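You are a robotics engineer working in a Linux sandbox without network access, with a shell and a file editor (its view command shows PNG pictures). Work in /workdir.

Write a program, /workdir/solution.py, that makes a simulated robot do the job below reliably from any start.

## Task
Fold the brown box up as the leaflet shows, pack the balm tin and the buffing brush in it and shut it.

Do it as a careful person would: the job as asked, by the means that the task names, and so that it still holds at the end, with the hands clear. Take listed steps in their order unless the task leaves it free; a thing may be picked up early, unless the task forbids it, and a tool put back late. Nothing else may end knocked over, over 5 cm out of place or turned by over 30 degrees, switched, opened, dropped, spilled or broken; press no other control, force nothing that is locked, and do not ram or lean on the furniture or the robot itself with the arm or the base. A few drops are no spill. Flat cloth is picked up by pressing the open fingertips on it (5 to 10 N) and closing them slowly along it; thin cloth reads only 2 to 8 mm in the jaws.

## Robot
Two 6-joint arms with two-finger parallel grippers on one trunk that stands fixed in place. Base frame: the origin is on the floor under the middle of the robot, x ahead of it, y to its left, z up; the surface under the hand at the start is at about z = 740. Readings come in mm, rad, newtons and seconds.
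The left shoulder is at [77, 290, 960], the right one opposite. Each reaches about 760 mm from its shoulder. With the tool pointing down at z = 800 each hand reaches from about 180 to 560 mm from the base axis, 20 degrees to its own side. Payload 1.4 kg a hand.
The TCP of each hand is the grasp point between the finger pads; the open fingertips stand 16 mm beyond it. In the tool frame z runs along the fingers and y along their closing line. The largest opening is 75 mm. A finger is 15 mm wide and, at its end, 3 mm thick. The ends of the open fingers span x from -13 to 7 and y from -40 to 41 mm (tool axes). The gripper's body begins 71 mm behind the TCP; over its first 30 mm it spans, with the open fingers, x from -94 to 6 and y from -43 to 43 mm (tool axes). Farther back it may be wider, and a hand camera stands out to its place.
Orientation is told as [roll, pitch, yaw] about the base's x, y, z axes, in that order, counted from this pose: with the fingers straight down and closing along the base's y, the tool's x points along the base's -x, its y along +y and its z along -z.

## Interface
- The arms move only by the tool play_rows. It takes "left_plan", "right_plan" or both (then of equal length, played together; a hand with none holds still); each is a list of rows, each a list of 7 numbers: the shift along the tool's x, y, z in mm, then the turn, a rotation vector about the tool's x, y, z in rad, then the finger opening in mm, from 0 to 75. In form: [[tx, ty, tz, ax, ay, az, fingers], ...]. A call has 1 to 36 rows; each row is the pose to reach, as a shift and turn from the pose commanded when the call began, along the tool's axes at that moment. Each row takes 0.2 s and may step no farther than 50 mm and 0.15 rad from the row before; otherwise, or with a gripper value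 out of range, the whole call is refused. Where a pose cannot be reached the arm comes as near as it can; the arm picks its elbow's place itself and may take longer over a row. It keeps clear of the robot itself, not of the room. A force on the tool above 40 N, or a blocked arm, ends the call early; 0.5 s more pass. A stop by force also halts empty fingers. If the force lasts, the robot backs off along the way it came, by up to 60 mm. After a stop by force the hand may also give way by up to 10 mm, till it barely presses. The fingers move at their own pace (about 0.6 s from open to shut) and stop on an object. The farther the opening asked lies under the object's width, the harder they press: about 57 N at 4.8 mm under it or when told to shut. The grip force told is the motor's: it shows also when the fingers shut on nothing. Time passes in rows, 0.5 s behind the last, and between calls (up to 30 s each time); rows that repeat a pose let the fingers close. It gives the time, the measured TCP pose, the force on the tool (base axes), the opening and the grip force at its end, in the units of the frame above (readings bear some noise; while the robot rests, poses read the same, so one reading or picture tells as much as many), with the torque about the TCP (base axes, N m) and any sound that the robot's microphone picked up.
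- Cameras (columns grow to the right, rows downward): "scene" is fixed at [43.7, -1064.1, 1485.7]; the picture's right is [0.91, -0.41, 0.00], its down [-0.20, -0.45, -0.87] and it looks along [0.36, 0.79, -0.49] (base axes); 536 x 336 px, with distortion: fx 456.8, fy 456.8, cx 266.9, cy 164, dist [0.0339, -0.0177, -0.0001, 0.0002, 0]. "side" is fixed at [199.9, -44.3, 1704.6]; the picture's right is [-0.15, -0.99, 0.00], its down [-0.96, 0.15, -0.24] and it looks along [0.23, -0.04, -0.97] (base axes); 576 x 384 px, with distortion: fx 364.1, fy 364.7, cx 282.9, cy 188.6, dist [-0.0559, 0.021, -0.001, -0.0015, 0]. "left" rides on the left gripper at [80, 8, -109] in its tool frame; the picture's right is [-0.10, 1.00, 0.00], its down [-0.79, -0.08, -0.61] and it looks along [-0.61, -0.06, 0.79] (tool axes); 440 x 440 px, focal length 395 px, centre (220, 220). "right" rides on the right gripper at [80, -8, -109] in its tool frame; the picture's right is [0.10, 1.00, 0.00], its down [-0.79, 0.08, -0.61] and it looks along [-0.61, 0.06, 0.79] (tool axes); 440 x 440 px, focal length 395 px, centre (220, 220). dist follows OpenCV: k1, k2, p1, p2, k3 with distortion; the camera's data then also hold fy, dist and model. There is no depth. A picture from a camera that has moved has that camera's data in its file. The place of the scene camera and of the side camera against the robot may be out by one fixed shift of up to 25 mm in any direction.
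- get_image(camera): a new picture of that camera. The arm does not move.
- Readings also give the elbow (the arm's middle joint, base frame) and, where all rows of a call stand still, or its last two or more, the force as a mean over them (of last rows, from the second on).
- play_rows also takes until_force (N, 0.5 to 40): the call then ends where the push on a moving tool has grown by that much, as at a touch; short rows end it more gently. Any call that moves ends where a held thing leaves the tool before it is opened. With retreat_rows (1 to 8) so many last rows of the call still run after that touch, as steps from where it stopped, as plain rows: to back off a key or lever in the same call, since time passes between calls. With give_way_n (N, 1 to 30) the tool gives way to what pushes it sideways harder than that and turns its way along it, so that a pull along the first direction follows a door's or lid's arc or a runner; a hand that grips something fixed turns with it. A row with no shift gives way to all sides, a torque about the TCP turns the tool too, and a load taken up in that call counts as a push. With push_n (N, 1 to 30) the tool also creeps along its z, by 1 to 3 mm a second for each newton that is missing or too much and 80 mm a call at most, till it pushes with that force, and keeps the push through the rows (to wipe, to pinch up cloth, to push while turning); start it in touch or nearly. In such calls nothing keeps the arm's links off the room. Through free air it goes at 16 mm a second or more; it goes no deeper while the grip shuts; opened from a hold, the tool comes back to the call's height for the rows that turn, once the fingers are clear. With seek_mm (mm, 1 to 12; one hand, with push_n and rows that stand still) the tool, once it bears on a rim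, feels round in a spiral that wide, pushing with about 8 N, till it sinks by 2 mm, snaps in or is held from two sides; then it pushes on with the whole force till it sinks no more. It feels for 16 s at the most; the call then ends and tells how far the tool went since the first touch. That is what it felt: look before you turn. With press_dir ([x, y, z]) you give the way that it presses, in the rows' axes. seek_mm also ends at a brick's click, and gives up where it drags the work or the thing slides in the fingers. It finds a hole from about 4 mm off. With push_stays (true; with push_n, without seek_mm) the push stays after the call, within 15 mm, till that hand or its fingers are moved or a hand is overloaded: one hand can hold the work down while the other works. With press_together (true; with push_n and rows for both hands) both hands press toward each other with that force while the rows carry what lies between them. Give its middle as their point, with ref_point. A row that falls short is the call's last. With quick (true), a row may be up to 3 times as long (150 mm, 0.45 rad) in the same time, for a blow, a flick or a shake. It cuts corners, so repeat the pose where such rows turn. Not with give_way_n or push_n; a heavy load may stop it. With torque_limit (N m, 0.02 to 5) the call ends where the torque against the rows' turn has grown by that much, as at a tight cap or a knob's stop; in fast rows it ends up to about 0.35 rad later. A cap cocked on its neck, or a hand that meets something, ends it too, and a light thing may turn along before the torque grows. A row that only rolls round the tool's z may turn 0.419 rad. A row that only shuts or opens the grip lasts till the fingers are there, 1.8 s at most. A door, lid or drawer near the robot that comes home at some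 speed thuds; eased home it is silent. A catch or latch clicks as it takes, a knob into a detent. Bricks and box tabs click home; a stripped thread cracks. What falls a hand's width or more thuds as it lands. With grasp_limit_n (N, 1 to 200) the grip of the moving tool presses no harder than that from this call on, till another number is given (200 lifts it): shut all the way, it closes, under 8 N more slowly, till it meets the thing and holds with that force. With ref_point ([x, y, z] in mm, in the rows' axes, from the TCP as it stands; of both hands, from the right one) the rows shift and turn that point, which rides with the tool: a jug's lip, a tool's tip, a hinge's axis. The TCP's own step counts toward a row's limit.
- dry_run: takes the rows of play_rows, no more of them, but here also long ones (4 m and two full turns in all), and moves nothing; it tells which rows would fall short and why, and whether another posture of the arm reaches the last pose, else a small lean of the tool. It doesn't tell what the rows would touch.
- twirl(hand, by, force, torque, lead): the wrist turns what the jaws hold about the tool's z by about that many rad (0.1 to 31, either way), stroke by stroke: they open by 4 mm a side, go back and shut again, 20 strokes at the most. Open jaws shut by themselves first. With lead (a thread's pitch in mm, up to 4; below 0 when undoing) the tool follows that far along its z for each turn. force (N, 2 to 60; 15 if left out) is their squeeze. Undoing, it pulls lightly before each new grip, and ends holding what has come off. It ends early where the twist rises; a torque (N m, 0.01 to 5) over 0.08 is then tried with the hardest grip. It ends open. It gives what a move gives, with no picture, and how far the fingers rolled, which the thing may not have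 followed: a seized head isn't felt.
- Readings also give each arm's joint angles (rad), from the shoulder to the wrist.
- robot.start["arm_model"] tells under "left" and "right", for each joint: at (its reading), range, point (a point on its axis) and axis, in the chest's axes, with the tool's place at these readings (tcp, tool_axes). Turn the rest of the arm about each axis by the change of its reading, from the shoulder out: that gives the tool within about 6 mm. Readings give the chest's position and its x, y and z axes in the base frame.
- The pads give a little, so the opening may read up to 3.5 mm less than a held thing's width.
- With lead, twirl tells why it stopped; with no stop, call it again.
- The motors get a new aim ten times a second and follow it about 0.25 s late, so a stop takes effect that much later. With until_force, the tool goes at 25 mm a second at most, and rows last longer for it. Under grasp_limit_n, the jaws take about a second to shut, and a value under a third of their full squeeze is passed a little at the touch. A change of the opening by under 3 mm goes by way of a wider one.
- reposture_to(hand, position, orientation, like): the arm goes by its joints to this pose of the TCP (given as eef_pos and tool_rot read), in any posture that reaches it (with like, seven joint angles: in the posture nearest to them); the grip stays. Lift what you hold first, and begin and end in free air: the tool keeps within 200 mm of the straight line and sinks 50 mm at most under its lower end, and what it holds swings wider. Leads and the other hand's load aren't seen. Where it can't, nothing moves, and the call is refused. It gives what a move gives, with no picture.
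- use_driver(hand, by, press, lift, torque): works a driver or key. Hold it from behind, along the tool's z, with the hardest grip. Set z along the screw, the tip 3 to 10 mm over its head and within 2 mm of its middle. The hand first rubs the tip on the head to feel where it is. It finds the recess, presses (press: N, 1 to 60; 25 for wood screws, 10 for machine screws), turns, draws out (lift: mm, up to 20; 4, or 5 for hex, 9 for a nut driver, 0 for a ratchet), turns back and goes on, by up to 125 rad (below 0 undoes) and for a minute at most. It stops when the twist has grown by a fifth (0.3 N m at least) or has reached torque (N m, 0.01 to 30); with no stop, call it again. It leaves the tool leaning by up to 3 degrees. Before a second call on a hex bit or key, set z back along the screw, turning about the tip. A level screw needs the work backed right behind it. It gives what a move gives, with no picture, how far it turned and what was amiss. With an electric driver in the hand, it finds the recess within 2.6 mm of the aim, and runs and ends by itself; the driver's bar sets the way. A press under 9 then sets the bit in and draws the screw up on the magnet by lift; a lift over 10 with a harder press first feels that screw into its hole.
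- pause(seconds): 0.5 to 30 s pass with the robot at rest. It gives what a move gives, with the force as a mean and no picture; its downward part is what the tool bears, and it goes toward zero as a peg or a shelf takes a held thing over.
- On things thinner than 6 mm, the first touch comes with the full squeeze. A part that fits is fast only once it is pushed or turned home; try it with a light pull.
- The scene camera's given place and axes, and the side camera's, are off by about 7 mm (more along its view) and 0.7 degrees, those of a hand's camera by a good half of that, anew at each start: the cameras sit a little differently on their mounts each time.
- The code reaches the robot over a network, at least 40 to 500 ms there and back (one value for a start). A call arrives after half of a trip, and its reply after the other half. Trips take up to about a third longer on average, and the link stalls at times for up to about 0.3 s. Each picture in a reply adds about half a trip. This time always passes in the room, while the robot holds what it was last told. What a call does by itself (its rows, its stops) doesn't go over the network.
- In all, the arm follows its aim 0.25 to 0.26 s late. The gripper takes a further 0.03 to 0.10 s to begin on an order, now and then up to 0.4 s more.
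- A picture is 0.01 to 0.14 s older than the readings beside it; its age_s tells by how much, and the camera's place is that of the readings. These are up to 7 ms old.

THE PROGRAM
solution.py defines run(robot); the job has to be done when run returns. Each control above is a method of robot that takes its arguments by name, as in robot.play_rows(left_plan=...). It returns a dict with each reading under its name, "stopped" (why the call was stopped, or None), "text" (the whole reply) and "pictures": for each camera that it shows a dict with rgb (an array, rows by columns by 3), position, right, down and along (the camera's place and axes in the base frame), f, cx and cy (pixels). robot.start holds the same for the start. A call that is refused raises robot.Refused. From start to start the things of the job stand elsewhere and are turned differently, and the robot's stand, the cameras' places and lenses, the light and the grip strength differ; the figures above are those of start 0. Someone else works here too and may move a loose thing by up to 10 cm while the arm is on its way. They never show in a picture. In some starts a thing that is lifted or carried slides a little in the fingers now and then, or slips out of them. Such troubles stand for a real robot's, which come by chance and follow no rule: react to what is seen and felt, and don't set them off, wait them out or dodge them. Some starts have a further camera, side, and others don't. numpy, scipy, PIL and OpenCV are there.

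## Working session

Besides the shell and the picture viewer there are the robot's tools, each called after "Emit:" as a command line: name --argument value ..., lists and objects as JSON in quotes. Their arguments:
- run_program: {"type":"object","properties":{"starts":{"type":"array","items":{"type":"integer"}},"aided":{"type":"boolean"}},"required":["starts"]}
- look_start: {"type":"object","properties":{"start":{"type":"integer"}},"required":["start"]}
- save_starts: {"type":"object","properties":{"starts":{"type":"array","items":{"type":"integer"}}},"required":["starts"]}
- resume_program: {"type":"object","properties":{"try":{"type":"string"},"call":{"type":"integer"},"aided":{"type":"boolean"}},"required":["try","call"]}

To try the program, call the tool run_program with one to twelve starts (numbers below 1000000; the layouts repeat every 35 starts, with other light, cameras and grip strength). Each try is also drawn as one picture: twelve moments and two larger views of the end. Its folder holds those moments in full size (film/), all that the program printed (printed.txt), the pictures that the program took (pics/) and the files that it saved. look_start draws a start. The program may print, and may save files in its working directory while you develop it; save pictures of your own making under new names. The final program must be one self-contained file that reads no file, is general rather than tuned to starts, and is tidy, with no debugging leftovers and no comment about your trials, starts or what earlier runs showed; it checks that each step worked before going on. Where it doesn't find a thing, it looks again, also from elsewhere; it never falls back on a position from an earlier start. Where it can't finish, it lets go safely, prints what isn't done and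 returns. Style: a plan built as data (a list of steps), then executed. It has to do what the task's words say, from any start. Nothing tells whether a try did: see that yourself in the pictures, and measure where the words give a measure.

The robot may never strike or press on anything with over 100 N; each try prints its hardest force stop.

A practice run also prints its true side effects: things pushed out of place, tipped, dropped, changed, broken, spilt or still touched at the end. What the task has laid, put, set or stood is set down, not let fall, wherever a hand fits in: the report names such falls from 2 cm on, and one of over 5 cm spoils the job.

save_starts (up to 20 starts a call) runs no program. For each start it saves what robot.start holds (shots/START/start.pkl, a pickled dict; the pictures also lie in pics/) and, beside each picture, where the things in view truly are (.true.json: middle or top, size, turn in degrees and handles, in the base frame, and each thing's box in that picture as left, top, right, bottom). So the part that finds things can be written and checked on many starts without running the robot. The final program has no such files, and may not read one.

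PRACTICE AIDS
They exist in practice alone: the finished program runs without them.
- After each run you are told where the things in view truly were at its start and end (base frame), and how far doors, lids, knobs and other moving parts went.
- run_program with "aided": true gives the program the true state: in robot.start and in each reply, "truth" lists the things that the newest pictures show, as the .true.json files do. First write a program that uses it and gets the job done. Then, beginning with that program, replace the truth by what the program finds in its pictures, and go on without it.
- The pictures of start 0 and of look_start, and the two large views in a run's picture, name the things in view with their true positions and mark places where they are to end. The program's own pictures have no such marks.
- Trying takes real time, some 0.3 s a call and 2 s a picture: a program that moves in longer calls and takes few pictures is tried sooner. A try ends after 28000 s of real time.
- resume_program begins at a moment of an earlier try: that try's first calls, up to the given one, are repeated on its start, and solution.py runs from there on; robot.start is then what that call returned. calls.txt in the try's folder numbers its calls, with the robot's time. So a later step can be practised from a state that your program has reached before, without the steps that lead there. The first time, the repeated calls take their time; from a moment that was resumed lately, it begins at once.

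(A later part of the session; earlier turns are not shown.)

```bash
cd /workdir && cat src/i1_work.py src/i2_look.py src/i3_job.py
```

```text
# ---------------------------------------------------------------- through free air

HOLD_FORCE, DRAG_FORCE = 24., 11.
CARRY_HEIGHT = 62.


def parking(hand, camera):
    """A posture swung outwards, with the hand well above the table, that hides little of the table from a camera."""
    cells = grid(np.arange(220, 700, 30.), np.arange(-500, 501, 30.), [TABLE]).reshape(-1, 3)

    def hidden(q):
        centres, radii, _ = arm_balls(hand, q)
        return (to_segment(centres, cells, camera) < radii + 10).any(1).mean()

    return min((vec(swing, -.05, 1.68, 1.3, np.pi / 2, 0) for swing in (-1.5, -1.75, -2.)),
               key=lambda q: hidden(q) - .06 * q[0])


class Workplace:
    """The arms, what is known of the things around them, and the ways between these."""

    def __init__(self, robot):
        self.link = Link(robot)
        self.arms = {name: Arm(self.link, name) for name in SIDE}
        self.items = {'brush': Item('brush', (104, 36, 29)), 'tin': Item('tin', (53, 53, 25))}
        self.first_picture = robot.start['pictures'].get('scene') or self.link.picture('scene')
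        self.parking = {name: parking(name, vec(*self.first_picture['position'])) for name in SIDE}
        self.bench = self.box = self.carried = None
        self.guesses = ()       # further shapes that the box may have taken since it was last seen
        self.mapped, self.failures, self.misses = False, 0, collections.Counter()
        self.parked, self.busy = set(), set()
        self.dice = np.random.default_rng(0)

    def other(self, arm):
        return self.arms['left' if arm.name == 'right' else 'right']

    def loose_items(self):
        return [item for item in self.items.values() if item.place is not None and not item.packed]

    def room(self, without=None):
        return self.bench.with_items([item for item in self.loose_items() if item is not without])

    def cloud(self, box=None, without=()):
        """Points on the card and on what is packed, in the box's axes."""
        return np.vstack([(box or self.box).cloud(without)] + [
            self.box.to_own(item.to_world(item.cloud())) + CARD * UP for item in self.items.values() if item.packed])

    def all_shapes(self):
        return np.vstack([self.cloud()] + [self.box.bent(angles).cloud() for angles in self.guesses])

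    def set_box(self, box):
        """The box has moved, and what is packed with it."""
        for item in self.items.values():
            if item.packed:
                spot = box.to_world(self.box.to_own(item.origin))
                item.place = vec(*spot[:2], item.place[2] + box.place[2] - self.box.place[2])
        self.box = box

    def clearances(self, arm, gap, other_q, load=None):
        """A function that tells, for postures of an arm, how far it is from things, from the robot's body and from
        the other arm, and where its fingers are. A load is given as points in tool axes."""
        room, other = self.room(), self.other(arm)
        card = cKDTree(self.box.to_world(self.all_shapes()) if self.box else [0 * UP])
        rival = arm_balls(other.name, other_q, round(other.gap))[:2]

        def clearances(q):
            centres, radii, points = arm_balls(arm.name, q, gap)
            body, tips = body_room(centres, radii, points), centres[:, -1]
            if load is not None:
                tcp, axes = chain(arm.name, q)[:2]
                centres = np.concatenate([centres, tcp[:, None] + load @ np.swapaxes(axes, 1, 2)], 1)
                radii = np.r_[radii, np.full(len(load), 3.)]
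            things = np.minimum(np.minimum(card.query(centres)[0] - 2, centres[..., 2] - TABLE) - radii,
                                room.clearance(centres, radii)[:, None]).min(1)
            return np.c_[things, body, mutual_room(centres, radii, *rival)], tips

        return clearances

    def detours(self, start, goal):
        """Lists of postures between two others: none, then ever higher ones, and at last roundabout ones."""
        yield []
        lifts = sorted(itertools.product((0, 30, 60, 100, 150, 210), (0, 50, 100, -50, -100)),
                       key=lambda lift: lift[0] + 1.5 * abs(lift[1]))
        for up, out in lifts[1:]:
            high = [raised(start, up, out), raised(goal, up, out)]
            yield from (high[:1], high[1:], high)
        for spread in np.linspace(.1, 1, 250):
            high = [raised(q, *self.dice.uniform([30, -50], [130, 70])) for q in (start, goal)]
            via = high[0] + (high[1] - high[0]) * self.dice.uniform(0, 1, 6) + self.dice.normal(0, .5 * spread, 6)
            yield [high[0], np.clip(via, Q_LOW + .1, Q_HIGH - .1), high[1]]

    def free_path(self, arm, goal, gap, other_q, load=None, start=None):
        """Postures that lead a hand to the goal over whatever lies between."""
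        planned, start = start is not None, arm.q if start is None else start
        clearances = self.clearances(arm, round(gap if planned else max(gap, arm.gap)), other_q, load)
        ends, end_tips = clearances(np.array([start, goal]))
        for vias in self.detours(start, goal) if ends[1, 2] > 0 else ():
            postures = [start, *vias, goal]
            if vias and joint_room(np.array(vias)).min() < 0:
                continue
            found, tips = clearances(np.vstack([np.linspace(a, b, int(np.abs(b - a).max() / .05) + 2)
                                                for a, b in zip(postures, postures[1:])]))
            away = norm(tips[:, None] - end_tips)[..., None]
            if (found >= np.minimum((ends - 3 + away * vec(.2, 0, .06)).min(1), vec(22, 0, 14))).all():
                return postures
        return None

    def travel(self, arm, way, load=None, **options):
        self.go(arm, arm.posture(way), way.gap, load, **options)

    def go(self, arm, goal, gap=75., load=None, **options):
        other = self.other(arm)
        postures = self.free_path(arm, goal, gap, other.q, load)
        if postures:
            self.parked.discard(arm.name)
            arm.swing(postures, gap, **options)
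            arm.settle()
        elif other.name in self.busy | self.parked:
            raise Trouble(f'there is no free way for the {arm.name} hand')
        else:
            self.park(other, keep=arm)
            self.go(arm, goal, gap, load, **options)

    def bring_both(self, arm, way, other_way):
        """Takes both hands to waypoints at the box, in an order that leaves the second a free way."""
        turns = [(arm, way.on(self.box)), (self.other(arm), other_way.on(self.box))]
        self.park(turns[1][0])
        if not self.free_path(turns[1][0], turns[1][0].posture(turns[1][1]), other_way.gap, arm.posture(turns[0][1])):
            self.park(arm)
            turns.reverse()
        for hand, goal in turns:
            self.travel(hand, goal)
            self.busy.add(hand.name)

    def park(self, arm, keep=None):
        if arm.name not in self.parked:
            busy = set(self.busy)
            self.busy |= {keep.name} if keep else set()
            try:
                self.go(arm, self.parking[arm.name])
            finally:
                self.busy = busy
            self.parked.add(arm.name)

    def free_hands(self, height=0.):
        """Lets go of everything and lifts both hands clear; one that only holds the card down goes last."""
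        if self.guesses:
            height = max(height, self.all_shapes()[:, 2].max() + 30)
        for arm in sorted(self.arms.values(), key=lambda arm: -arm.gap):
            now = arm.now().tip[2] - TABLE
            try:
                if now < max(120, height) and arm.name not in self.parked:
                    if arm.gap > 1:
                        arm.grip(min(75., arm.gap + 30), grasp_limit_n=200)
                    arm.rise(max(70, height - now))
            except Trouble as trouble:
                print(f'While letting go, {trouble}.')
        self.busy.clear()

# ---------------------------------------------------------------- looking

SURVEY_VIEWS = 10


def spread_out(postures, start, count):
    """So many postures that differ as much as possible, in the order of a short round."""
    weights = vec(1.5, 1.5, 1.5, 1, 1.3, .6)
    picked = []
    for _ in range(min(count, len(postures))):
        picked.append(postures[np.argmax(norm((postures[:, None] - (picked or [start])) * weights).min(1))])
    order = [start]
    while picked:
        order.append(picked.pop(np.argmin(abs(np.array(picked) - order[-1]).max(1))))
    return order[1:]


class Watcher(Workplace):
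    """Finds the things with the scene camera and the cameras on the hands."""

    def __init__(self, robot):
        super().__init__(robot)
        self.scene_twist = np.zeros(6)
        self.hand_views = {}
        for name, arm in self.arms.items():
            view = View(name, robot.start['pictures'].get(name) or self.link.picture(name)).posed(*arm.mount)
            view.hide(tool_balls(name, 75)[:, :3], tool_balls(name, 75)[:, 3])
            self.hand_views[name] = view

    def view(self, camera, picture=None):
        view = View(camera, picture or self.link.picture(camera))
        if camera in self.arms:
            view.q = self.arms[camera].posture_behind(view.position, view.axes)
            view = self.corrected(view)
        elif self.scene_twist is None:
            view.seen[:] = 0
        else:
            view = view.nudged(self.scene_twist)
        for arm in self.arms.values():
            centres, radii = arm.balls()
            view.hide(centres, radii + (0 if camera == arm.name else 10))
        return view.weigh(self.bench if self.mapped else None, self.loose_items())

    def corrected(self, view):
        """A hand camera's view with the pose that the calibration gives it."""
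        arm = self.arms[view.camera]
        return view.posed(*arm.true_camera(view.q, arm.cal))

    def expected_views(self, arm, postures):
        return [self.hand_views[arm.name].posed(*arm.true_camera(q, arm.cal)) for q in postures]

    def outlooks(self, arm, targets, count=2500):
        """Postures, clear of everything, in which the hand's camera looks down at one of the target points."""
        lean, azimuth, roll, distance = self.dice.uniform([0, 0, 0, 270], [.9, 2 * np.pi, 2 * np.pi, 380], (count, 4)).T
        axes = about(2, azimuth) @ about(1, lean) @ about(2, roll) @ HAND_DOWN
        sight = axes @ arm.mount[1] @ unit(vec(0, -.25, 1))
        q = solve(arm.name, self.dice.choice(targets, count) - sight * distance[:, None] - axes @ arm.mount[0], axes)
        q = q[(joint_room(q) > .12) & (q[:, 0] < 1.3) & (q[:, 2] > .8) & (sight[:, 2] < -.65)]
        return q[(self.clearances(arm, 75, self.other(arm).q)(q)[0] > vec(45, 15, 45)).all(1)]

    def view_from(self, arm, postures):
        """The view from the first of the postures that the hand can get to, in a list; empty if there is none."""
        for q in postures[:4]:
            if self.free_path(arm, q, 75., self.other(arm).q):
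                try:
                    self.go(arm, q)
                    return [self.view(arm.name)]
                except Trouble as trouble:
                    print(f'On the way to an outlook, {trouble}.')
        return []

    def overview(self, arm, cells, count):
        """Views from one hand that together show as many of these points as they can."""
        self.park(self.other(arm))
        postures, views = self.outlooks(arm, cells)[:80], []
        expected = self.expected_views(arm, postures)
        shown = np.array([view.at(view.seen, view.project(cells)) * view.scale(cells).clip(0, .8) for view in expected])
        for _ in range(count * bool(expected)):
            order = np.argsort(-shown.sum(1))
            views += self.view_from(arm, postures[order])
            shown = np.maximum(shown - shown[order[0]], 0)
        return views

    def search_around(self):
        """Views of the whole reach from both hands, and then from the scene camera with the arms out of its way."""
        cells = grid(np.arange(200, 720, 30.), np.arange(-600, 601, 30.), [TABLE]).reshape(-1, 3)
        views = [view for arm in self.arms.values()
                 for view in self.overview(arm, cells[SIDE[arm.name] * cells[:, 1] > -150], 2)]
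        for arm in self.arms.values():
            self.park(arm)
        return views + [self.view('scene')]

    def keep_before(self, point):
        """Until the bench is mapped, the hands stay this side of a point."""
        beyond = (CELLS[..., 0] > point[0]) | (CELLS @ unit(point) > norm(point))
        self.bench = Room(np.ones(beyond.shape, bool), ~beyond, beyond)

    def find_blank(self, views):
        for _ in range(3):
            blank = Box((0, 0, 0))
            fits = [Fit(views, best_place(views, box, 20, 8, 10)[0], (30, 30, 10), {},
                        [(10, 10 if view.camera == 'scene' else 40) for view in views]).run((20, 12, 8, 5, 3))
                    for box in likely_places(views, blank, 4)]
            fit = max(fits, key=Fit.merit, default=None)
            if fit and fit.merit() > 70 and fit.convincing(.2):
                return fit.box()
            views = self.search_around()
        raise Trouble('the flat box is nowhere to be seen')

    def survey(self):
        """Finds the blank, calibrates the cameras and the arms on it, maps the bench and finds the items."""
        self.keep_before(vec(520, 1))
        self.box = self.find_blank([self.view('scene', self.first_picture)])
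        for _ in range(4):
            self.keep_before(self.box.place[:2] + 80 * unit(self.box.place[:2]))
            first, views = self.box, []
            for arm in self.arms.values():
                self.park(self.other(arm))
                for q in spread_out(self.outlooks(arm, self.box.to_world(self.box.cloud())), arm.q, SURVEY_VIEWS):
                    views += self.view_from(arm, [q])
            self.park(arm)
            scene = self.view('scene')
            self.box = self.find_blank([scene])
            if norm((self.box.place - first.place)[:2]) < 5 and abs(wrap(self.box.place[2] - first.place[2])) < .03:
                break
        self.calibrate(views, scene)
        views = [self.corrected(view) for view in views] + self.search_around()
        self.map_bench(views)

    def calibrate(self, views, scene):
        sightings = [Sighting(view, best_place([view], self.box, 60, 8, 10)[0], (14, 9, 5, 3)) for view in views]
        box = calibrate(self.arms, sightings, self.box)
        self.box = calibrate(self.arms, [Sighting(self.corrected(view), box, (6, 4, 2)) for view in views], box)
        fit = Fit([scene], self.box, [1e-3] * 3, {}, [(14, 12)]).run((35, 25, 14, 8, 4, 3))
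        self.scene_twist = fit.twist(0)[:6] if fit.convincing(.15) and fit.merit() > 70 else None

    def map_bench(self, views):
        things = [self.box.to_world(self.box.cloud())]
        self.bench = map_room(views, things)
        self.find_items(views)
        self.bench = map_room(views, things + [item.to_world(item.cloud()) for item in self.loose_items()])
< truncated lines 301-435 >
...(arm, grip.closing_ways(self.box))
        askew = grip.lowest(self.box) - self.box.bend(grip.name) > 20
        if not CARD - 2.1 < arm.gap < CARD + (3.6 if askew else 2.1):
            self.misses[grip.name] += 1
            raise Trouble(f'the fingers missed the {grip.name}')

    def bend(self, arm, grip, angle):
        now = grip.lowest(self.box)
        self.follow(arm, [grip.way(self.box, a) for a in np.linspace(now, angle, int(abs(angle - now) / 6) + 2)])
        self.box = self.box.bent(creases(grip.name, angle))

    def let_go(self, arm, grip):
        arm.grip(30)
        self.follow(arm, [grip.way(self.box, gap=30., off=40)], step=12)
        arm.settle()

    # ------------------------------------------------------------ carrying the items

    def picking(self, arm, item, grasp):
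        """The score and the turn of the best way to pick an item up. A block turns into line as the fingers shut."""
        turns = np.arange(0, 360, 15) if item.round else vec(0, 12, -12, 24, -24, 34, -34)
        places = item.place + np.outer(np.radians(turns), UP)
        scores = self.reaching(arm, item, grasp, places)
        best = np.argmax(scores - (0 if item.round else .008 * abs(turns)))
        return scores[best], np.radians(turns[best])

    def reaching(self, arm, item, grasp, places):
        """How well a hand gets to its grasp of an item that lies at these places."""
        moves = Moves(arm, [Move(None, [outlook(grasp), grasp.moved(CARRY_HEIGHT * UP), grasp])])
        centres, radii = grasp.balls(arm.name)
        card = cKDTree(self.box.to_world(self.cloud())).query(on_places(places, centres), distance_upper_bound=60)[0]
        return np.minimum(moves.rate(self.room(without=item), places)[0][:, 0], (card - radii).min(1) / 12)

    def pick_up(self, arm, item, grasp):
        askew = UP * self.picking(arm, item, grasp)[1]
        self.travel(arm, outlook(grasp).on(item.at(item.place + askew)))
        self.glance_at(arm, item)
        target = item.at(item.place + askew)
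        if self.reaching(arm, item, grasp, target.place[None])[0] < -.1:
            raise Trouble(f'the {item.name} has moved')
        arm.follow([grasp.moved(45 * UP).on(target)], step=15)
        arm.hover(grasp.moved(32 * UP).on(target))
        arm.follow([grasp.on(target)], step=8)
        arm.grip(0)
        item.lose(item.place)
        if not item.held_by(arm.gap):
            raise Trouble(f'the fingers missed the {item.name}')
        self.carried = arm, item, grasp, target.place
        arm.follow([grasp.moved(CARRY_HEIGHT * UP, 0.).on(target)], step=15, carrying=True)

    def carry_to(self, place):
        arm, item, grasp, _ = self.carried
        above = grasp.moved((CARRY_HEIGHT + CARD) * UP, 0.).on(item.at(place))
        self.travel(arm, above, (item.cloud() - grasp.tip) @ grasp.axes + TIP, carrying=True)

    def set_down(self, place, floor=0.):
        arm, item, grasp, _ = self.carried
        down = grasp.moved(floor * UP, 0.).on(item.at(place))
        arm.hover(down.moved(50 * UP), carrying=True)
        arm.follow([down.moved(8 * UP), down.moved(-UP, force=-3 * UP)], step=6, carrying=True)
        if not item.held_by(arm.gap):
            raise Trouble(f'the {item.name} has slipped out of the fingers')
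        if arm.now().tip[2] > down.tip[2] + 14:
            raise Trouble(f'the {item.name} does not get down')
        item.place, self.carried = place, None
        arm.grip(item.size[1] + 14)
        arm.rise(CARRY_HEIGHT)

    def recover(self):
        """Puts back what a hand still carries, and takes both hands clear."""
        if self.carried:
            arm, item, _, origin = self.carried
            item.lose(arm.now().tip)
            try:
                if item.held_by(arm.gap):
                    arm.aim_gap = 0.
                    arm.rise(max(TABLE + CARRY_HEIGHT + 10 - arm.now().tip[2], 1))
                    self.carry_to(origin)
                    self.set_down(origin)
            except Trouble as trouble:
                print(f'While putting the {item.name} back, {trouble}.')
            self.carried = None
        self.free_hands()

    def withdraw(self):
        try:
            self.recover()
            for arm in self.arms.values():
                self.park(arm)
        except Trouble as trouble:
            print(f'While taking the hands away, {trouble}.')

    def work_place(self):
        """Where the hands work best, as far as the table has room there."""
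        depth = self.bench.on_top(CELLS)
        roomy = CELLS[depth >= min(150, depth.max())]
        return roomy[np.argmin(norm(roomy - (400, 0)))]

    def free_places(self, item):
        places = grid(np.arange(200, 760, 30), np.arange(-540, 541, 30), np.radians(np.arange(0, 360, 30))).reshape(-1, 3)
        room, rims = self.room(without=item), on_places(places, item.outline())
        card = cKDTree(self.box.to_world(self.box.cloud())[:, :2])
        return places[(room.on_top(rims).min(1) > 25) & (room.clearance(rims, 0) > 30)
                      & (card.query(rims[..., :2])[0].min(1) > 45)]

    def moving(self, item, places, merits):
        """The action that takes an item to the best of these places that a hand can; None if there is none."""
        options = []
        for arm, (grasp, tilt) in itertools.product(self.arms.values(), grasps(item)) if len(places) else ():
            score = self.picking(arm, item, grasp)[0]
            if score > ENOUGH / 2:
                scores = self.reaching(arm, item, grasp, places)
                values = np.where(scores > ENOUGH, merits + .2 * np.minimum(scores, score) - .002 * tilt, -np.inf)
                options += [(values.max(), arm, grasp, places[np.argmax(values)])] * int(np.isfinite(values.max()))
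        if not options:
            return None
        return functools.partial(self.set_aside, item, *max(options, key=lambda option: option[0])[1:])

    def setting_aside(self):
        """The action that takes the nearest item far from where the hands work best; None if none is in the way."""
        middle = self.work_place()
        for item in sorted(self.loose_items(), key=lambda item: norm(item.place[:2] - middle)):
            places = self.free_places(item)
            places = places[norm(places[:, :2] - middle) > norm(item.place[:2] - middle) + 60]
            action = self.moving(item, places, np.minimum(norm(places[:, :2] - middle), 380) / 400)
            if action:
                return action
        return None

    def handiness(self, item, places):
        """How well either hand can take an item at these places from above."""
        turns = np.radians(np.arange(0, 360, 60) if item.round else [0])
        return np.max([self.reaching(arm, item, grasp, places + spin * UP) for spin in turns
                       for arm in self.arms.values() for grasp, tilt in grasps(item) if tilt <= 15], 0)

    def fetching(self, item):
        """The action that brings an item near, if only a leaning hand gets to it."""
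        if self.handiness(item, item.place[None])[0] > ENOUGH:
            return None
        places = self.free_places(item)
        return self.moving(item, places, self.handiness(item, places) - norm(places[:, :2] - self.work_place()) / 600)

    def set_aside(self, item, arm, grasp, place):
        self.park(self.other(arm))
        self.pick_up(arm, item, grasp)
        self.carry_to(place)
        self.set_down(place)

    # ------------------------------------------------------------ bringing the box within reach

    def handles(self):
        """The grips by which the box can be slid: the arm, its move with the box in hand, and the moves that take it."""
        for name, arm in itertools.product(SIDES, self.arms.values()):
            if self.box.bend(name) < LIFTED:
                continue
            upright = self.box if self.box.bend(name) > 70 else self.box.bent({name: 90})
            cloud = self.cloud(without=[name])
            for pitch in (0, 22, -22, 42, -42):
                grips = edge_grips(self.box, name, [pitch], [0])
                for alike in grips[:len(grips) // 2], grips[len(grips) // 2:]:
                    keys = alike[0].open_ways(upright)[::2]
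                    takes = clear_moves(arm.name, [Move(grip, grip.open_ways(self.box)[::2] + keys, grip.cost)
                                                   for grip in alike], cloud)
                    if takes:
                        yield arm, Move(alike[0], keys), takes

    def footholds(self, room):
        """As handles, for fingers that press on the card and drag it along."""
        for arm in self.arms.values():
            moves = holding_moves(self, arm, BASE_SPOTS[:3] + LID_SPOTS[:1], [self.box])
            moves = [Move(move.how, move.keys, move.cost + 1, move.feet) for move in moves]
            scores = Moves(arm, moves).rate(room, self.box.place[None])[0][0] if moves else np.zeros(0)
            for number in self.dice.permutation(np.flatnonzero(scores > .6))[:6]:
                yield arm, moves[number], [moves[number]]

    def destination(self, routes, room, chains, least):
        """Of the places that the box can be slid to, a near one that suits a next step, and those after it."""
        spots = np.flatnonzero(np.isfinite(routes.costs) & (routes.fit > min(8, routes.fit.max() - 10)))
        spots = self.dice.permutation(spots[spots != routes.start])[:2400]
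        spots = spots[np.argsort(routes.costs[spots])]
        steps = [step for chain in chains for step in chain]
        teams = {step: step.teams(self) for step in steps}
        merits = np.full(len(spots), -np.inf)
        for first in (chain[0] for chain in chains):
            for part in np.array_split(np.arange(len(spots)), len(spots) // 150 + 1):
                choices = best_choices(teams[first], room, routes.places[spots[part]])
                merits[part] = [choice.value if choice.score > least else -np.inf for choice in choices]
                if (merits > .75).sum() > 60:
                    break
            if np.isfinite(merits).any():
                break
        else:
            return None
        merits -= routes.costs[spots] / 4000
        few = np.argsort(-merits)[:80]
        for step in steps:
            if step is not first:
                merits[few] += [.4 * max(choice.value, 0)
                                for choice in best_choices(teams[step], room, routes.places[spots[few]])]
        return spots[few[np.argmax(merits[few])]]

    def sliding(self, chains, dragging=False, least=1.5 * ENOUGH):
        """The action that slides the box, with one hold, towards a place that suits the steps; None if there is none."""
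        room = self.room()
        routes = Routes(room, self.box, [*self.handles(), *(self.footholds(room) if dragging else ())])
        goal = self.destination(routes, room, chains, least)
        if goal is None:
            return None
        arm, hold, places = routes.first_leg(goal)
        return functools.partial(self.slide if isinstance(hold, Grip) else self.drag, arm, hold, places)

    def drag(self, arm, way, places):
        self.park(self.other(arm))
        self.approach(arm, way.moved(HOVER * UP))
        arm.land(way.on(self.box), DRAG_FORCE)
        pull = DRAG_FORCE * (.45 * unit((places[-1] - places[0]) * vec(1, 1, 0)) - .5 * UP)
        arm.follow([way.on(self.box.at(place)).moved(force=pull) for place in places[1:]], step=10,
                   **arm.downward(DRAG_FORCE))
        self.set_box(self.box.at(self.box.place + (arm.now().tip - way.on(self.box).tip) * vec(1, 1, 0)))
        arm.rise(HOVER)

    def slide(self, arm, grip, places):
        self.park(self.other(arm))
        self.box = self.box.bent({grip.name: min(self.box.bend(grip.name), UPRIGHT)})
        self.approach(arm, grip.open_ways(self.box)[0])
        self.close_in(arm, grip)
        resting = self.box.bend(grip.name)
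        if resting <= 70:
            self.bend(arm, grip, 90)
        way = grip.way(self.box)
        places[0] = self.box.place
        arm.follow([way.on(self.box.at(place)) for place in places], step=16, carrying=True)
        self.set_box(self.box.at(places[-1]))
        self.let_go(arm, grip)
        self.box = self.box.bent({grip.name: max(resting, rest_after(85))})

    # ------------------------------------------------------------ working through the plan

    def complete(self, chains):
        """Does the chains of steps, each in its own order, and looks after every action."""
        tries, shifts = collections.Counter(), 0
        while True:
            pending = [steps for steps in ([step for step in chain if not step.done(self)] for chain in chains)
                       if steps]
            if not pending:
                return
            self.find_lost_items()
            options = [(best_choices(chain[0].teams(self), self.room(), self.box.place[None], 8)[0], chain[0])
                       for chain in pending]
            choice, step = max(options, key=lambda option: option[0].value)
            shift = None
            if choice.score <= ENOUGH:
                shift = (step.preparation(self) or self.sliding(pending) or self.setting_aside()
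                         or self.sliding(pending, True) or self.sliding(pending, True, max(choice.score, 0) + .1))
            elif choice.value < step.picky and shifts < 2:
                shift = self.sliding(pending)
            shifts = shifts + 1 if shift else 0
            tries[step] += not shift
            if tries[step] > step.tries or shifts > 10:
                raise Trouble(f'it did not manage to {step.title}')
            if not shift and choice.score <= 0:
                raise Trouble(f'there is no place on the table from which to {step.title}')
            try:
                shift() if shift else self.perform(step, choice)
                self.failures = 0
            except Trouble as trouble:
                self.failures += 1
                print(f'While about to {step.title}: {trouble}.')
                self.recover()
            self.take_stock([name for name in SIDES if 0 < self.box.bend(name) <= 70] if shift else step.watched)

    def perform(self, step, choice):
        self.park(self.other(choice.arm))
        try:
            step.run(self, choice.arm, choice.move.how, *(aid.how for aid in choice.aids))
        finally:
            self.guesses = step.outcomes(self)
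        if self.guesses:
            self.free_hands()
        self.busy.clear()

    def take_stock(self, watched):
        """Looks at the result of an action; with the hands higher up, if they can't get anywhere from where they are."""
        for height in (120, 200):
            try:
                return self.look(watched)
            except Trouble as trouble:
                print(f'While looking, {trouble}.')
                self.free_hands(height)
        self.look(watched)
```

```bash
cd /workdir && cat src/h_vision.py
```

```text
# ---------------------------------------------------------------- pictures

BENCH_COLOUR = vec(.67, 1, .94)


def colour_balanced(rgb):
    green = rgb[(rgb[..., 0] < .84 * rgb[..., 1]) & (rgb[..., 1] > 50)]
    if len(green) < 3000:
        return rgb
    return rgb * np.float32(BENCH_COLOUR / np.median(green / green[:, 1:2], 0))


class View:
    """A picture without distortion, the place of its camera, and the colour of each pixel."""

    def __init__(self, camera, picture):
        self.camera = camera
        self.position, self.axes = camera_pose(picture)
        self.focal, self.centre = vec(picture['f'], picture.get('fy', picture['f'])), vec(picture['cx'], picture['cy'])
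        lens = np.c_[np.diag([*self.focal, 0])[:, :2], [*self.centre, 1]]
        rgb = cv2.undistort(np.float32(picture['rgb']), lens, vec(*picture.get('dist', [0] * 5)))
        self.seen = cv2.erode(np.uint8(rgb.sum(-1) > 0), np.ones((3, 3)))
        r, g, b = np.moveaxis(colour_balanced(cv2.GaussianBlur(rgb, (0, 0), .7) + 1), 2, 0)
        self.warmth = r - .555 * (g + b)            # zero half way between card and bench
        self.green = (r < .85 * g) & (b < 1.15 * g) & (g > 22)
        self.red = (r > 1.5 * g) & (b > .64 * g) & (r > 50)
        self.tan = (r > 1.3 * b) & (r > 1.04 * g) & (r > 65) & ~self.red
        self.pale = (r > 105) & (r < 1.3 * b) & (r > .95 * g)
        self.redness = 1.08 * np.log(r) - np.log(g)     # wood has more of it than card, in light and in shade
        self.brightness = rgb.max(-1)
        self.evidence = self.q = None

    def posed(self, position, axes):
        view = copy.copy(self)
        view.position, view.axes = position, axes
        return view

    def nudged(self, twist):
        """With the camera shifted (mm) and turned (mrad)."""
        return self.posed(self.position + twist[:3], turn(twist[3:6] / 1000) @ self.axes)

    def depth(self, points):
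        return np.maximum((points - self.position) @ self.axes[:, 2], 1.)

    def project(self, points):
        own = (points - self.position) @ self.axes
        return own[..., :2] / np.maximum(own[..., 2:], 1.) * self.focal + self.centre

    def scale(self, points):
        """Pixels per mm."""
        return self.focal[0] / self.depth(points)

    def at(self, image, pixels):
        return ndimage.map_coordinates(np.float32(image), np.moveaxis(pixels, -1, 0)[::-1], order=1)

    def onto_table(self, rays):
        return self.position + rays * (TABLE - self.position[2]) / np.minimum(rays[..., 2:], -1e-3)

    def on_table(self):
        """Where each pixel's ray meets the table's plane."""
        rays = (grid(*map(np.arange, self.seen.shape))[..., ::-1] - self.centre) / self.focal
        return self.onto_table(np.dstack([rays, np.ones(self.seen.shape)]) @ self.axes.T)

    def drawn(self, solids):
        """A mask of convex solids, each given by its corners."""
        mask = np.zeros(self.seen.shape, np.uint8)
        for corners in solids:
            if self.depth(corners).min() > 15:
                cv2.fillConvexPoly(mask, cv2.convexHull(np.int32(self.project(corners) * 16)), 1, shift=4)
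        return mask

    def hide(self, centres, radii):
        """Marks as unseen what lies behind these balls."""
        for pixel, radius, scale, depth in zip(self.project(centres), radii, self.scale(centres), self.depth(centres)):
            if depth > radius + 8:
                cv2.circle(self.seen, np.int32(pixel).tolist(), int(radius * scale) + 2, 0, -1)

    def weigh(self, room=None, items=()):
        """Finds which pixels speak for card (1) and against it (-1): floor, leaflet and items say nothing."""
        points = self.on_table()
        if room:
            bench = (room.on_top(points) > 6) & (look_up(room.from_tall, points) > 5)
        else:
            ahead = (points[..., 0] > SLAB_FRONT) & (norm(points[..., :2]) < 1200)
            green = np.argwhere(cv2.erode(np.uint8(self.green & ahead), np.ones((7, 7))))[:, ::-1]
            bench = np.zeros(self.seen.shape, np.uint8)
            if len(green):
                cv2.fillConvexPoly(bench, cv2.convexHull(np.int32(green)), 1)
        free = 1 - self.drawn(item.to_world(item.cloud() * 1.2) for item in items)
        self.evidence = (np.float32(self.tan) * bench * free - self.green) * self.seen
        return self


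# ---------------------------------------------------------------- finding the box in pictures

def panel_corners(box):
    """The corners of both faces of each panel, in the world."""
    folds = box.folds()
    return [box.to_world(np.vstack([panel.outline + UP * CARD / 2, panel.outline - UP * CARD / 2]) @ folds[name][0].T
                         + folds[name][1]) for name, panel in PANELS.items()]


def rim_samples():
    """Points along the rims of both faces of the flat panels: panel's number, point, and the rim's direction."""
    rows = []
    for number, panel in enumerate(PANELS.values()):
        for a, b in zip(panel.outline, np.roll(panel.outline, -1, 0)):
            for t, face in itertools.product(np.linspace(2.5, norm(b - a) - 2.5, int(norm(b - a) / 5)), (-1, 1)):
                rows.append([number, *(a + t * unit(b - a) + face * CARD / 2 * UP), *unit(b - a)])
    rows = np.array(rows)
    return rows[:, 0].astype(int), rows[:, 1:4], rows[:, 4:]


RIM_PANELS, RIM_POINTS, RIM_DIRECTIONS = rim_samples()


def rim(box, step=0.):
    folds = box.folds()
    rotations, shifts = (np.array([folds[name][k] for name in PANELS])[RIM_PANELS] for k in (0, 1))
    return box.to_world(apply(rotations, RIM_POINTS + step * RIM_DIRECTIONS) + shifts)


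def silhouette(view, box):
    """The numbers of the rim's samples that lie on the box's outline in a view, with their outward normals."""
    points = rim(box)
    pixels = view.project(points)
    normals = unit((view.project(rim(box, 1.)) - pixels)[:, ::-1] * (1, -1) + 1e-9)
    numbers = np.flatnonzero((view.at(view.seen, pixels) > .99) & (view.depth(points) > 40))
    numbers, normals = np.tile(numbers, 2), np.vstack([normals[numbers], -normals[numbers]])
    for corners in panel_corners(box):
        hull = cv2.convexHull(np.float32(view.project(corners)))[:, 0]
        free = ~inside(hull, pixels[numbers] + .1 * normals) & ~inside(hull, pixels[numbers] + 4 * normals)
        numbers, normals = numbers[free], normals[free]
    return numbers, normals


def find_edges(view, pixels, normals, reach):
    """How far along each normal card gives way to bench; NaN where it doesn't within reach."""
    steps = np.arange(-int(reach) - 3, int(reach) + 3.1, .5)
    lines = pixels[:, None] + steps[:, None] * normals[:, None]
    warmth, seen = view.at(view.warmth, lines), view.at(view.seen, lines) > .99
    card, green = (view.at(mask, lines) > .5 for mask in (view.tan, view.green))
    before, after = warmth[:, 5:-6], warmth[:, 6:-5]
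    edge = ((before > 0) & (after <= 0) & (card[:, :-11] | card[:, 3:-8]) & green[:, 11:]
            & seen[:, :-11] & seen[:, 11:])
    offsets = np.where(edge, steps[5:-6] + .5 * before / np.maximum(before - after, 1e-6), np.inf)
    offsets = offsets[np.arange(len(pixels)), abs(offsets).argmin(1)]
    return np.where(abs(offsets) <= reach, offsets, np.nan)


class Fit:
    """Fits the box's place, some of its creases and the cameras' poses to the edges of card against bench."""

    def __init__(self, views, box, place_spread, angle_spreads, view_spreads):
        self.given_views, self.given_box, self.names = views, box, list(angle_spreads)
        self.spreads = np.r_[place_spread, list(angle_spreads.values()),
                             np.ravel([[shift] * 3 + [spin] * 3 + [.4] for shift, spin in view_spreads])]
        self.x = np.zeros(len(self.spreads))
        self.own = 3 + len(self.names)
        self.information = None

    def box(self, x=None):
        x = self.x if x is None else x
        box = self.given_box.at(self.given_box.place + x[:3] * vec(1, 1, np.pi / 180))
        return box.bent({name: box.angles[name] + change for name, change in zip(self.names, x[3:])})

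    def twist(self, k, x=None):
        """A camera's shift and turn, and by how many pixels the card looks too wide to it."""
        return (self.x if x is None else x)[self.own + 7 * k:][:7]

    def view(self, k):
        return self.given_views[k].nudged(self.twist(k))

    def edges(self, k):
        """The outline in one view: the samples' numbers, points and normals, by how many mm they move along these
        for each unknown, and how precisely that can be seen."""
        view, box = self.view(k), self.box()
        numbers, normals = silhouette(view, box)
        points = rim(box)[numbers]
        pixels, scale = view.project(points), view.scale(points)
        rates = np.zeros((len(numbers), len(self.x)))
        for column in [*range(self.own), *range(self.own + 7 * k, self.own + 7 * k + 6)]:
            x = self.x + .1 * (np.arange(len(self.x)) == column)
            moved = self.given_views[k].nudged(self.twist(k, x)).project(
                rim(self.box(x))[numbers] if column < self.own else points)
            rates[:, column] = ((moved - pixels) * normals).sum(1) / .1
        rates[:, self.own + 7 * k + 6] = 1
        return numbers, points, normals, rates / scale[:, None], np.hypot(.3 / scale, .35)

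    def equations(self, k, reach, without):
        """For one view: each edge's offset in mm, how it changes with each unknown, and its spread."""
        view = self.view(k)
        numbers, points, normals, rates, spreads = self.edges(k)
        offsets = find_edges(view, view.project(points), normals,
                             max(reach * view.scale(self.box().origin).clip(.2, 2.5), 2))
        wanted = np.array([not hangs_on(name, without) for name in PANELS])[RIM_PANELS[numbers]]
        found = np.isfinite(offsets) & wanted
        return ((offsets - self.twist(k)[6]) / view.scale(points))[found], rates[found], spreads[found]

    def doubts(self):
        """The spread that is left of each unknown."""
        return np.sqrt(np.diag(np.linalg.inv(self.information + np.diag(self.spreads ** -2.))))

    def expect(self, room):
        """Reckons with what a single view would show of the edges that have the bench behind them."""
        _, points, _, rates, spreads = self.edges(0)
        behind = self.view(0).onto_table(points - self.view(0).position)
        shown = (room.on_top(behind) > 10) & (look_up(room.from_low, behind) > 10)
        self.information = (rates.T * shown / spreads ** 2 / 6) @ rates
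        return self

    def run(self, reaches, without=()):
        """Looks for the edges within ever shorter reaches, in mm."""
        for reach in reaches:
            offsets, rates, spreads = (np.concatenate(part) for part in zip(
                *(self.equations(k, reach, without) for k in range(len(self.given_views)))))
            step = 0 * self.x
            for tolerance in np.array([2, 1, .5, .3, .3]) * reach:
                errors = (offsets - rates @ step) / np.maximum(tolerance, 1.5 * spreads)
                weights = 1 / (1 + errors ** 2) ** 2 / spreads ** 2 / 6
                self.information = (rates.T * weights) @ rates
                step = np.linalg.solve(self.information + np.diag(self.spreads ** -2.),
                                       rates.T @ (weights * offsets) - self.x / self.spreads ** 2)
            self.x = self.x + step
        return self

    def merit(self):
        good, bad = self.agreement
        return good - 2 * bad

    def convincing(self, share):
        good, bad = self.agreement
        return good > 25 and bad < share * good

    def agreement(self):
        """How many of the outline's samples lie on an edge, and how many are belied by the pictures."""
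        box, good, bad = self.box(), 0, 0
        for k in range(len(self.given_views)):
            view = self.view(k)
            numbers, normals = silhouette(view, box)
            pixels, near = view.project(rim(box)[numbers]), 1 + 2 * view.scale(box.origin).clip(.2, 2.5)
            on_edge = np.isfinite(find_edges(view, pixels, normals, near))
            within, beyond = (view.at(view.evidence, pixels + side * (near + 1) * normals) for side in (-1, 1))
            good, bad = good + on_edge.sum(), bad + (~on_edge & ((within < -.5) | (beyond > .5))).sum()
        return good, bad


def places_around(place, distance, degrees, stride):
    steps = np.arange(-distance, distance + 1, stride)
    return place + grid(steps, steps, np.radians(np.arange(-degrees, degrees + 1, stride * .4))).reshape(-1, 3)


def overlaps(views, box, places):
    """How well the box at each of these places covers card and keeps off the bench's green."""
    cloud = box.cloud()
    cloud = cloud[np.random.default_rng(0).permutation(len(cloud))[:70 if len(places) > 20000 else 200]]
    return np.concatenate([sum(view.at(view.evidence, view.project(on_places(part, cloud))).mean(1) for view in views)
                           for part in np.array_split(places, len(places) // 4000 + 1)])


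def best_place(views, box, distance, degrees, stride):
    """The best place near the box's, and its overlap."""
    place = box.place
    for extent in ((distance, degrees, stride), (stride, stride * .4, stride / 3)):
        places = places_around(place, *extent)
        scores = overlaps(views, box, places) - 1e-4 * norm((places - box.place) * vec(1, 1, 150))
        place = places[np.argmax(scores)]
    return box.at(place), scores.max()


def likely_places(views, box, count):
    """The best few places on the whole table, each well apart from the others."""
    places = grid(np.arange(220, 760, 20.), np.arange(-640, 640, 20.), [0.]).reshape(-1, 3)
    middle = box.cloud().mean(0, keepdims=True)
    cover = sum(view.at(cv2.blur(view.evidence, (15, 15)), view.project(on_places(places, middle)))[:, 0]
                for view in views)
    places = (places[cover > -.4, None] + np.outer(np.radians(np.arange(0, 360, 8)), UP)).reshape(-1, 3)
    if not len(places):
        return []
    scores, boxes = overlaps(views, box, places), []
    for _ in range(count):
        best = places[np.argmax(scores)]
        boxes.append(box.at(best))
        scores[(norm((places - best)[:, :2]) < 80) & (abs(wrap(places[:, 2] - best[2])) < .6)] = -np.inf
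    return boxes


def covered(views, box):
    """The area in mm² of card that the box covers in the views, less that of bench."""
    corners = panel_corners(box)
    return sum(float((view.evidence * view.drawn(corners)).sum()) / view.scale(box.origin) ** 2 for view in views)


def scan_creases(views, box, names, least_gain):
    """Tries each crease at every angle, and takes another angle where it fits the pictures that much better."""
    for name in names:
        angles = np.arange(0, 126, 5.)
        gains = np.array([covered(views, box.bent({name: angle})) for angle in angles]) - covered(views, box)
        gains -= least_gain * (1 + abs(angles - box.angles[name]) / 60)
        if gains.max() > 0:
            box = box.bent({name: angles[np.argmax(gains)]})
    return box


# ---------------------------------------------------------------- finding the bench and the items

def from_above(views, images, cells, height):
    """For each view, an image of it as seen from above on a level plane."""
    points = np.dstack([cells, np.full(cells.shape[:2], TABLE + height)])
    return np.array([view.at(image, view.project(points)) for view, image in zip(views, images)])


def largest_part(mask):
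    labels, count = ndimage.label(mask)
    return labels == np.argmax(np.bincount(labels[mask], minlength=2)[1:]) + 1 if count else mask


def map_room(views, things):
    """The bench is what is green; what no view sees as green stands on it. The things are left out."""
    green = (from_above(views, [view.green * view.seen for view in views], CELLS, 0) > .7).any(0)
    loose = cKDTree(np.vstack(things)[:, :2]).query(CELLS, distance_upper_bound=40)[0] < 30
    bench = largest_part(ndimage.binary_opening(green | loose)) & ndimage.binary_opening(green, np.ones((2, 2)))
    if bench.sum() < 100:
        raise Trouble('the bench is not in view')
    top = inside(cv2.convexHull(np.float32(CELLS[bench]))[:, 0], CELLS, 1.)
    low = ndimage.binary_opening(top & ~green & ~loose, np.ones((2, 2)))
    pale = (from_above(views, [view.pale * view.seen for view in views], CELLS, 0) > .5).any(0)
    tall = ndimage.binary_opening(ndimage.binary_closing(pale & low, iterations=3), np.ones((7, 7)))
    return Room(top, low, ndimage.binary_dilation(tall, iterations=4, mask=low | tall))


def item_pixels(view, item, box, scale):
    """Which pixels have the item's colour, and which show something else. Dark ones say nothing, nor does card
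    that stands higher than the item."""
    folds = box.folds()
    panels = [points @ folds[name][0].T + folds[name][1] for name, points in PANEL_POINTS.items()]
    high = view.drawn(box.to_world(points[points[:, 2] > 20]) for points in panels if points[:, 2].max() > 25)
    card, high = (cv2.dilate(mask, np.ones((5, 5))) > 0 for mask in (view.drawn(panel_corners(box)), high))
    if item.round:
        own = cv2.morphologyEx(np.uint8(view.red), cv2.MORPH_CLOSE, np.ones((2 * int(5 * scale) + 1,) * 2)) > 0
        return own, (view.green | view.tan & ~high) & ~own
    on_card = view.tan & card
    redder = view.redness - (np.median(view.redness[on_card]) if on_card.sum() > 500 else np.inf)
    return view.tan & ~card | on_card & (redder > .07), view.green | view.red | on_card & ~high & (redder < .03)


def find_item(views, item, box, room, near=None, within=190.):
    """The place where the item's coloured part fits the pictures best, and how well from 0 to 1."""
    size = 2.5
    low, high = (vec(170, -700), vec(830, 700)) if near is None else (near[:2] - within - 70, near[:2] + within + 70)
    cells = grid(*(np.arange(a, b, size) for a, b in zip(low, high)))
    votes, weights = 0, 0
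    for view in views:
        scale = view.scale(vec(*(low + high) / 2, TABLE)).clip(.2, 1.5)
        own, other = (np.array([from_above([view], [pixels * view.seen], cells, item.size[2] - depth)[0]
                                for depth in (2, 10)]) for pixels in item_pixels(view, item, box, scale))
        votes += scale * (own.min(0) - other.max(0))
        weights += scale * (own.min(0) + other.max(0))
    match = np.float32(votes / np.maximum(weights, .2))
    allowed = (room.on_top(cells) > 0) & (look_up(room.from_tall, cells) > 0)
    if near is not None:
        allowed &= norm(cells - near[:2]) < within
    offsets = grid(*[np.arange(-28, 29) * size] * 2)
    best = -1., None
    for yaw in [0.] if item.round else np.radians(np.arange(0, 180, 3)):
        outline = item.outline() @ about(2, yaw).T
        body, ring = inside(outline, offsets), inside(outline, offsets, 14) & ~inside(outline, offsets)
        template = cv2.GaussianBlur(np.float32(body / body.sum() - ring / ring.sum()), (0, 0), 1.2)
        scores = np.where(allowed, cv2.filter2D(match, -1, template, borderType=cv2.BORDER_CONSTANT), -1)
        scores /= 2 * template[body].sum()
        if scores.max() > best[0]:
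            best = scores.max(), vec(*cells.reshape(-1, 2)[np.argmax(scores)], yaw)
    return best[1], best[0]


def bare_bench(views, item):
    """Whether a view shows only the bench's green where the item was."""
    middle = item.to_world(item.outline() / 2 + item.size[2] * .7 * UP)
    return any(view.at(view.green * view.seen, view.project(middle)).mean() > .8 for view in views)


# ---------------------------------------------------------------- calibrating the arms on the flat blank

FINGER_CORNERS = np.array([[6.5, -39, 15.5], [6.5, 39, 15.5]])    # of the open fingers, on the camera's side
POSE_NOISE = np.diag([.6] * 3 + [2.] * 3) ** 2                    # what no calibration explains, in mm and mrad


def find_finger_corner(view, pixel):
    """The end of the dark finger that points up to near this pixel, if it stands out against its background."""
    left, top = np.int32(pixel) - 20
    window = cv2.resize(view.brightness[top:top + 46, left:left + 40], None, fx=4, fy=4)
    light, dark = np.median(window[:16]), np.percentile(window[-24:], 8)
    finger = ndimage.label(window < (light + dark) / 2)[0]
    finger = finger == np.argmax(np.bincount(finger[-1], minlength=2)[1:]) + 1
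    widths = np.r_[finger.sum(1), [0] * 40]
    end = np.argmax(widths >= 8)
    if light - dark < 45 or end < 8 or not 14 < widths[end + 10] < 48 or not 24 < widths[end + 36] < 84:
        return np.full(2, np.nan)
    return vec(left + (np.flatnonzero(finger[end + 8]).mean() + .5) / 4 - .5, top + end / 4 - .5)


class Sighting:
    """Where a hand's camera was, if the blank lies as given, and the weights of that shift and turn."""

    def __init__(self, view, box, reaches):
        fit = Fit([view], box, [1e-3] * 3, {}, [(15, 40)]).run(reaches)
        self.view, self.box = fit.view(0), box
        spread = np.linalg.inv(fit.information + np.diag(fit.spreads ** -2.))[3:9, 3:9] + POSE_NOISE
        self.weights = np.linalg.cholesky(np.linalg.inv(spread)).T

    def errors(self, box, position, axes):
        """Of a camera pose, with the blank at another place."""
        position, axes = self.box.to_world(box.to_own(position)), self.box.axes @ box.axes.T @ axes
        return self.weights @ np.r_[position - self.view.position, 1000 * turn_vector(axes @ self.view.axes.T)]


def calibrate(arms, sightings, box):
    """Sets the calibration of both arms, and returns the blank at the place that goes with it."""
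    fingers = []
    for arm in arms.values():
        views = [sighting.view for sighting in sightings if sighting.view.camera == arm.name]
        for corner in FINGER_CORNERS:
            found = np.array([find_finger_corner(view, view.posed(*arm.mount).project(corner)) for view in views])
            if np.isfinite(found[:, 0]).sum() > 1:
                fingers.append((arm, views[0], corner, np.nanmedian(found, 0)))

    def unknowns(x):
        return (box.at(box.place + x[:3] * vec(1, 1, .005)),
                dict(zip(arms, CAL_MEAN + x[3:].reshape(2, -1) * CAL_SPREAD)))

    def errors(x):
        placed, cals = unknowns(x)
        rows = [x[3:], x[:3] / 30]
        for sighting in sightings:
            name = sighting.view.camera
            rows.append(sighting.errors(placed, *arms[name].true_camera(sighting.view.q, cals[name])))
        rows += [(view.posed(*arm.true_mount(cals[arm.name])).project(corner) - pixel) / .4
                 for arm, view, corner, pixel in fingers]
        return np.concatenate(rows)

    x = np.concatenate([[0, 0, 0]] + [(arm.cal - CAL_MEAN) / CAL_SPREAD for arm in arms.values()])
    for loss in ('soft_l1', 'cauchy'):
        x = least_squares(errors, x, loss=loss, f_scale=2.5, ftol=1e-3).x
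    box, cals = unknowns(x)
    for name, arm in arms.items():
        arm.cal = cals[name]
    return box
```

```bash
cd /workdir && sed -n 138,249p src/i2_look.py; sed -n 1,30p src/i3_job.py
```

```text
        things = [self.box.to_world(self.box.cloud())]
        self.bench = map_room(views, things)
        self.find_items(views)
        self.bench = map_room(views, things + [item.to_world(item.cloud()) for item in self.loose_items()])
        self.mapped = True

    # ------------------------------------------------------------ keeping track

    def find_items(self, views):
        """Follows the loose items, and looks for those that are lost. An item that is hidden is left where it was."""
        for item in self.items.values():
            if not item.packed:
                place, match = find_item(views, item, self.box, self.bench, item.place)
                if match > .62:
                    item.place = place
                    item.packed = self.box.holds(item)
                elif item.place is not None and bare_bench(views, item):
                    item.lose(item.place)

    def search_near(self, point):
        """Views of the table around a point, from the nearer hand and from the scene camera."""
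        cells = grid(*(middle + np.arange(-120, 121, 30.) for middle in point), [TABLE]).reshape(-1, 3)
        arm = min(self.arms.values(), key=lambda arm: norm(shoulder(arm.name)[:2] - point))
        return self.overview(arm, cells, 2) + [self.view('scene')]

    def find_lost_items(self):
        for item in self.items.values():
            if item.place is None and item.lost_at is not None:
                self.find_items(self.search_near(item.lost_at))
            for _ in range(3):
                if item.place is None:
                    self.find_items(self.search_around())
            if item.place is None:
                raise Trouble(f'the {item.name} is nowhere to be seen')

    def vantages(self, arm, watched):
        """Postures for looking at the box; first those that show its place and the watched creases best."""
        postures = self.outlooks(arm, self.box.to_world(self.box.cloud()))[:40]
        room, doubts = self.room(), []
        for view in self.expected_views(arm, postures):
            fit = Fit([view], self.box, (10, 10, 5), dict.fromkeys(watched, 10.), [(1, 3)]).expect(room)
            doubts.append(np.log(fit.doubts()[:fit.own] + .3) @ np.r_[1, 1, 1, [2] * len(watched)])
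        return postures[np.argsort(doubts + .3 * abs(postures - arm.q).max(1))]

    @staticmethod
    def fitted(views, box, watched, scanned):
        """The fit of a box that lies about as given. The scanned creases may be at any angle."""
        spreads = [(1.5, 1.5) if view.camera == 'scene' else (1, 3) for view in views]
        box = Fit(views, box, (15, 15, 8), {}, spreads).run((12, 8, 5), watched).box()
        box = scan_creases(views, box, scanned, 150.)
        angles = {name: 10. if name in (*watched, *scanned) else 1.5 for name in CREASES}
        return Fit(views, box, (4, 4, 2), angles, spreads).run((8, 5, 2.5))

    def locate(self, views, watched=(), everywhere=False):
        """The best fit of the box in the views: where it was, or else wherever it has got to."""
        fits = [self.fitted(views, self.box, watched, watched)]
        if not fits[0].convincing(.06):
            boxes = [best_place(views, self.box.bent(angles), 30, 8, 10)[0] for angles in self.guesses]
            boxes = sorted(boxes, key=lambda box: -covered(views, box))[:4]
            boxes.append(best_place(views, self.box, 120, 32, 15)[0])
            if everywhere:
                boxes += [best_place(views, box, 20, 8, 10)[0] for box in likely_places(views, self.box, 3)]
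            fits += [self.fitted(views, box, watched, OUTER_CREASES if everywhere else watched)
                     for box in boxes + [self.box] * everywhere]
        return max(fits, key=lambda fit: fit.merit() + 8 * (fit is fits[0]))

    def look(self, watched=()):
        """Sees where the box and the items are now, and how far the watched creases are bent."""
        arms = sorted(self.arms.values(), key=lambda arm: (arm.name in self.parked,
                                                           norm(shoulder(arm.name) - self.box.origin)))
        views = []
        for attempt, arm in enumerate([arms[0], *arms]):
            self.park(self.other(arm))
            views = views[:-1] + self.view_from(arm, self.vantages(arm, watched)) + [self.view('scene')]
            fit = self.locate(views, watched, attempt > 0)
            if fit.convincing(.15):
                break
        else:
            if not fit.convincing(.4):
                raise Trouble('the box cannot be made out any more')
        self.set_box(fit.box().relaxed())
        self.guesses = ()
        self.find_items(views)

    def glance_at_box(self, arm):
        """With the hand just before the box: sees that the box is still there, and just where."""
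        views = [self.view(arm.name), self.view('scene')]
        fit = self.locate(views)
        if fit.convincing(.25):
            shift = norm((fit.box().to_world(self.box.cloud()) - self.box.to_world(self.box.cloud()))).max()
            self.set_box(self.box.at(fit.box().place))
            if shift > 14:
                raise Trouble('the box has moved')
        return views

    def glance(self, arm):
        """Sees that the items have not come into the way, either."""
        views = self.glance_at_box(arm)
        before = {item: item.origin for item in self.loose_items()}
        self.find_items(views)
        if any(item.place is None or norm(item.origin - origin) > 20 for item, origin in before.items()):
            raise Trouble('an item has moved')

    def glance_at(self, arm, item):
        """With the hand over an item: sees that the item is still there, and just where."""
        place, match = find_item([self.view(arm.name)], item, self.box, self.bench, item.place, 40)
        if match < .6:
            item.lose(item.place)
            raise Trouble(f'the {item.name} is not where it was')
        item.place = vec(*place[:2], item.place[2] + (0 if item.round else wrap(2 * (place[2] - item.place[2])) / 2))


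# ---------------------------------------------------------------- at the box

UPRIGHT = 86.       # degrees: a side that is gripped any more upright is pushed into the way of the lid's wings


class Job(Watcher):
    def follow(self, arm, ways, step=30., **options):
        arm.follow([way.on(self.box) for way in ways], step, **options)

    def approach(self, arm, way):
        """Goes to a waypoint just before the box, and sees from there that the box is where it was."""
        self.travel(arm, way.on(self.box))
        self.glance(arm)

    def approach_holding(self, arm, way, holding):
        """As approach, while the other hand holds the card down."""
        self.bring_both(arm, way, holding.moved(HOVER * UP))
        self.other(arm).land(holding.on(self.box), HOLD_FORCE)
        self.glance(arm)

    def close_in(self, arm, grip):
        """From before a panel's edge, grips it."""
        _, near, astride = grip.open_ways(self.box)
        self.follow(arm, [near.back(6)], step=8)
        arm.settle()
        arm.track([near.on(self.box), astride.on(self.box)], step=6, most=5)
        self.follow(arm, grip.closing_ways(self.box))
        askew = grip.lowest(self.box) - self.box.bend(grip.name) > 20
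        if not CARD - 2.1 < arm.gap < CARD + (3.6 if askew else 2.1):
            self.misses[grip.name] += 1
```

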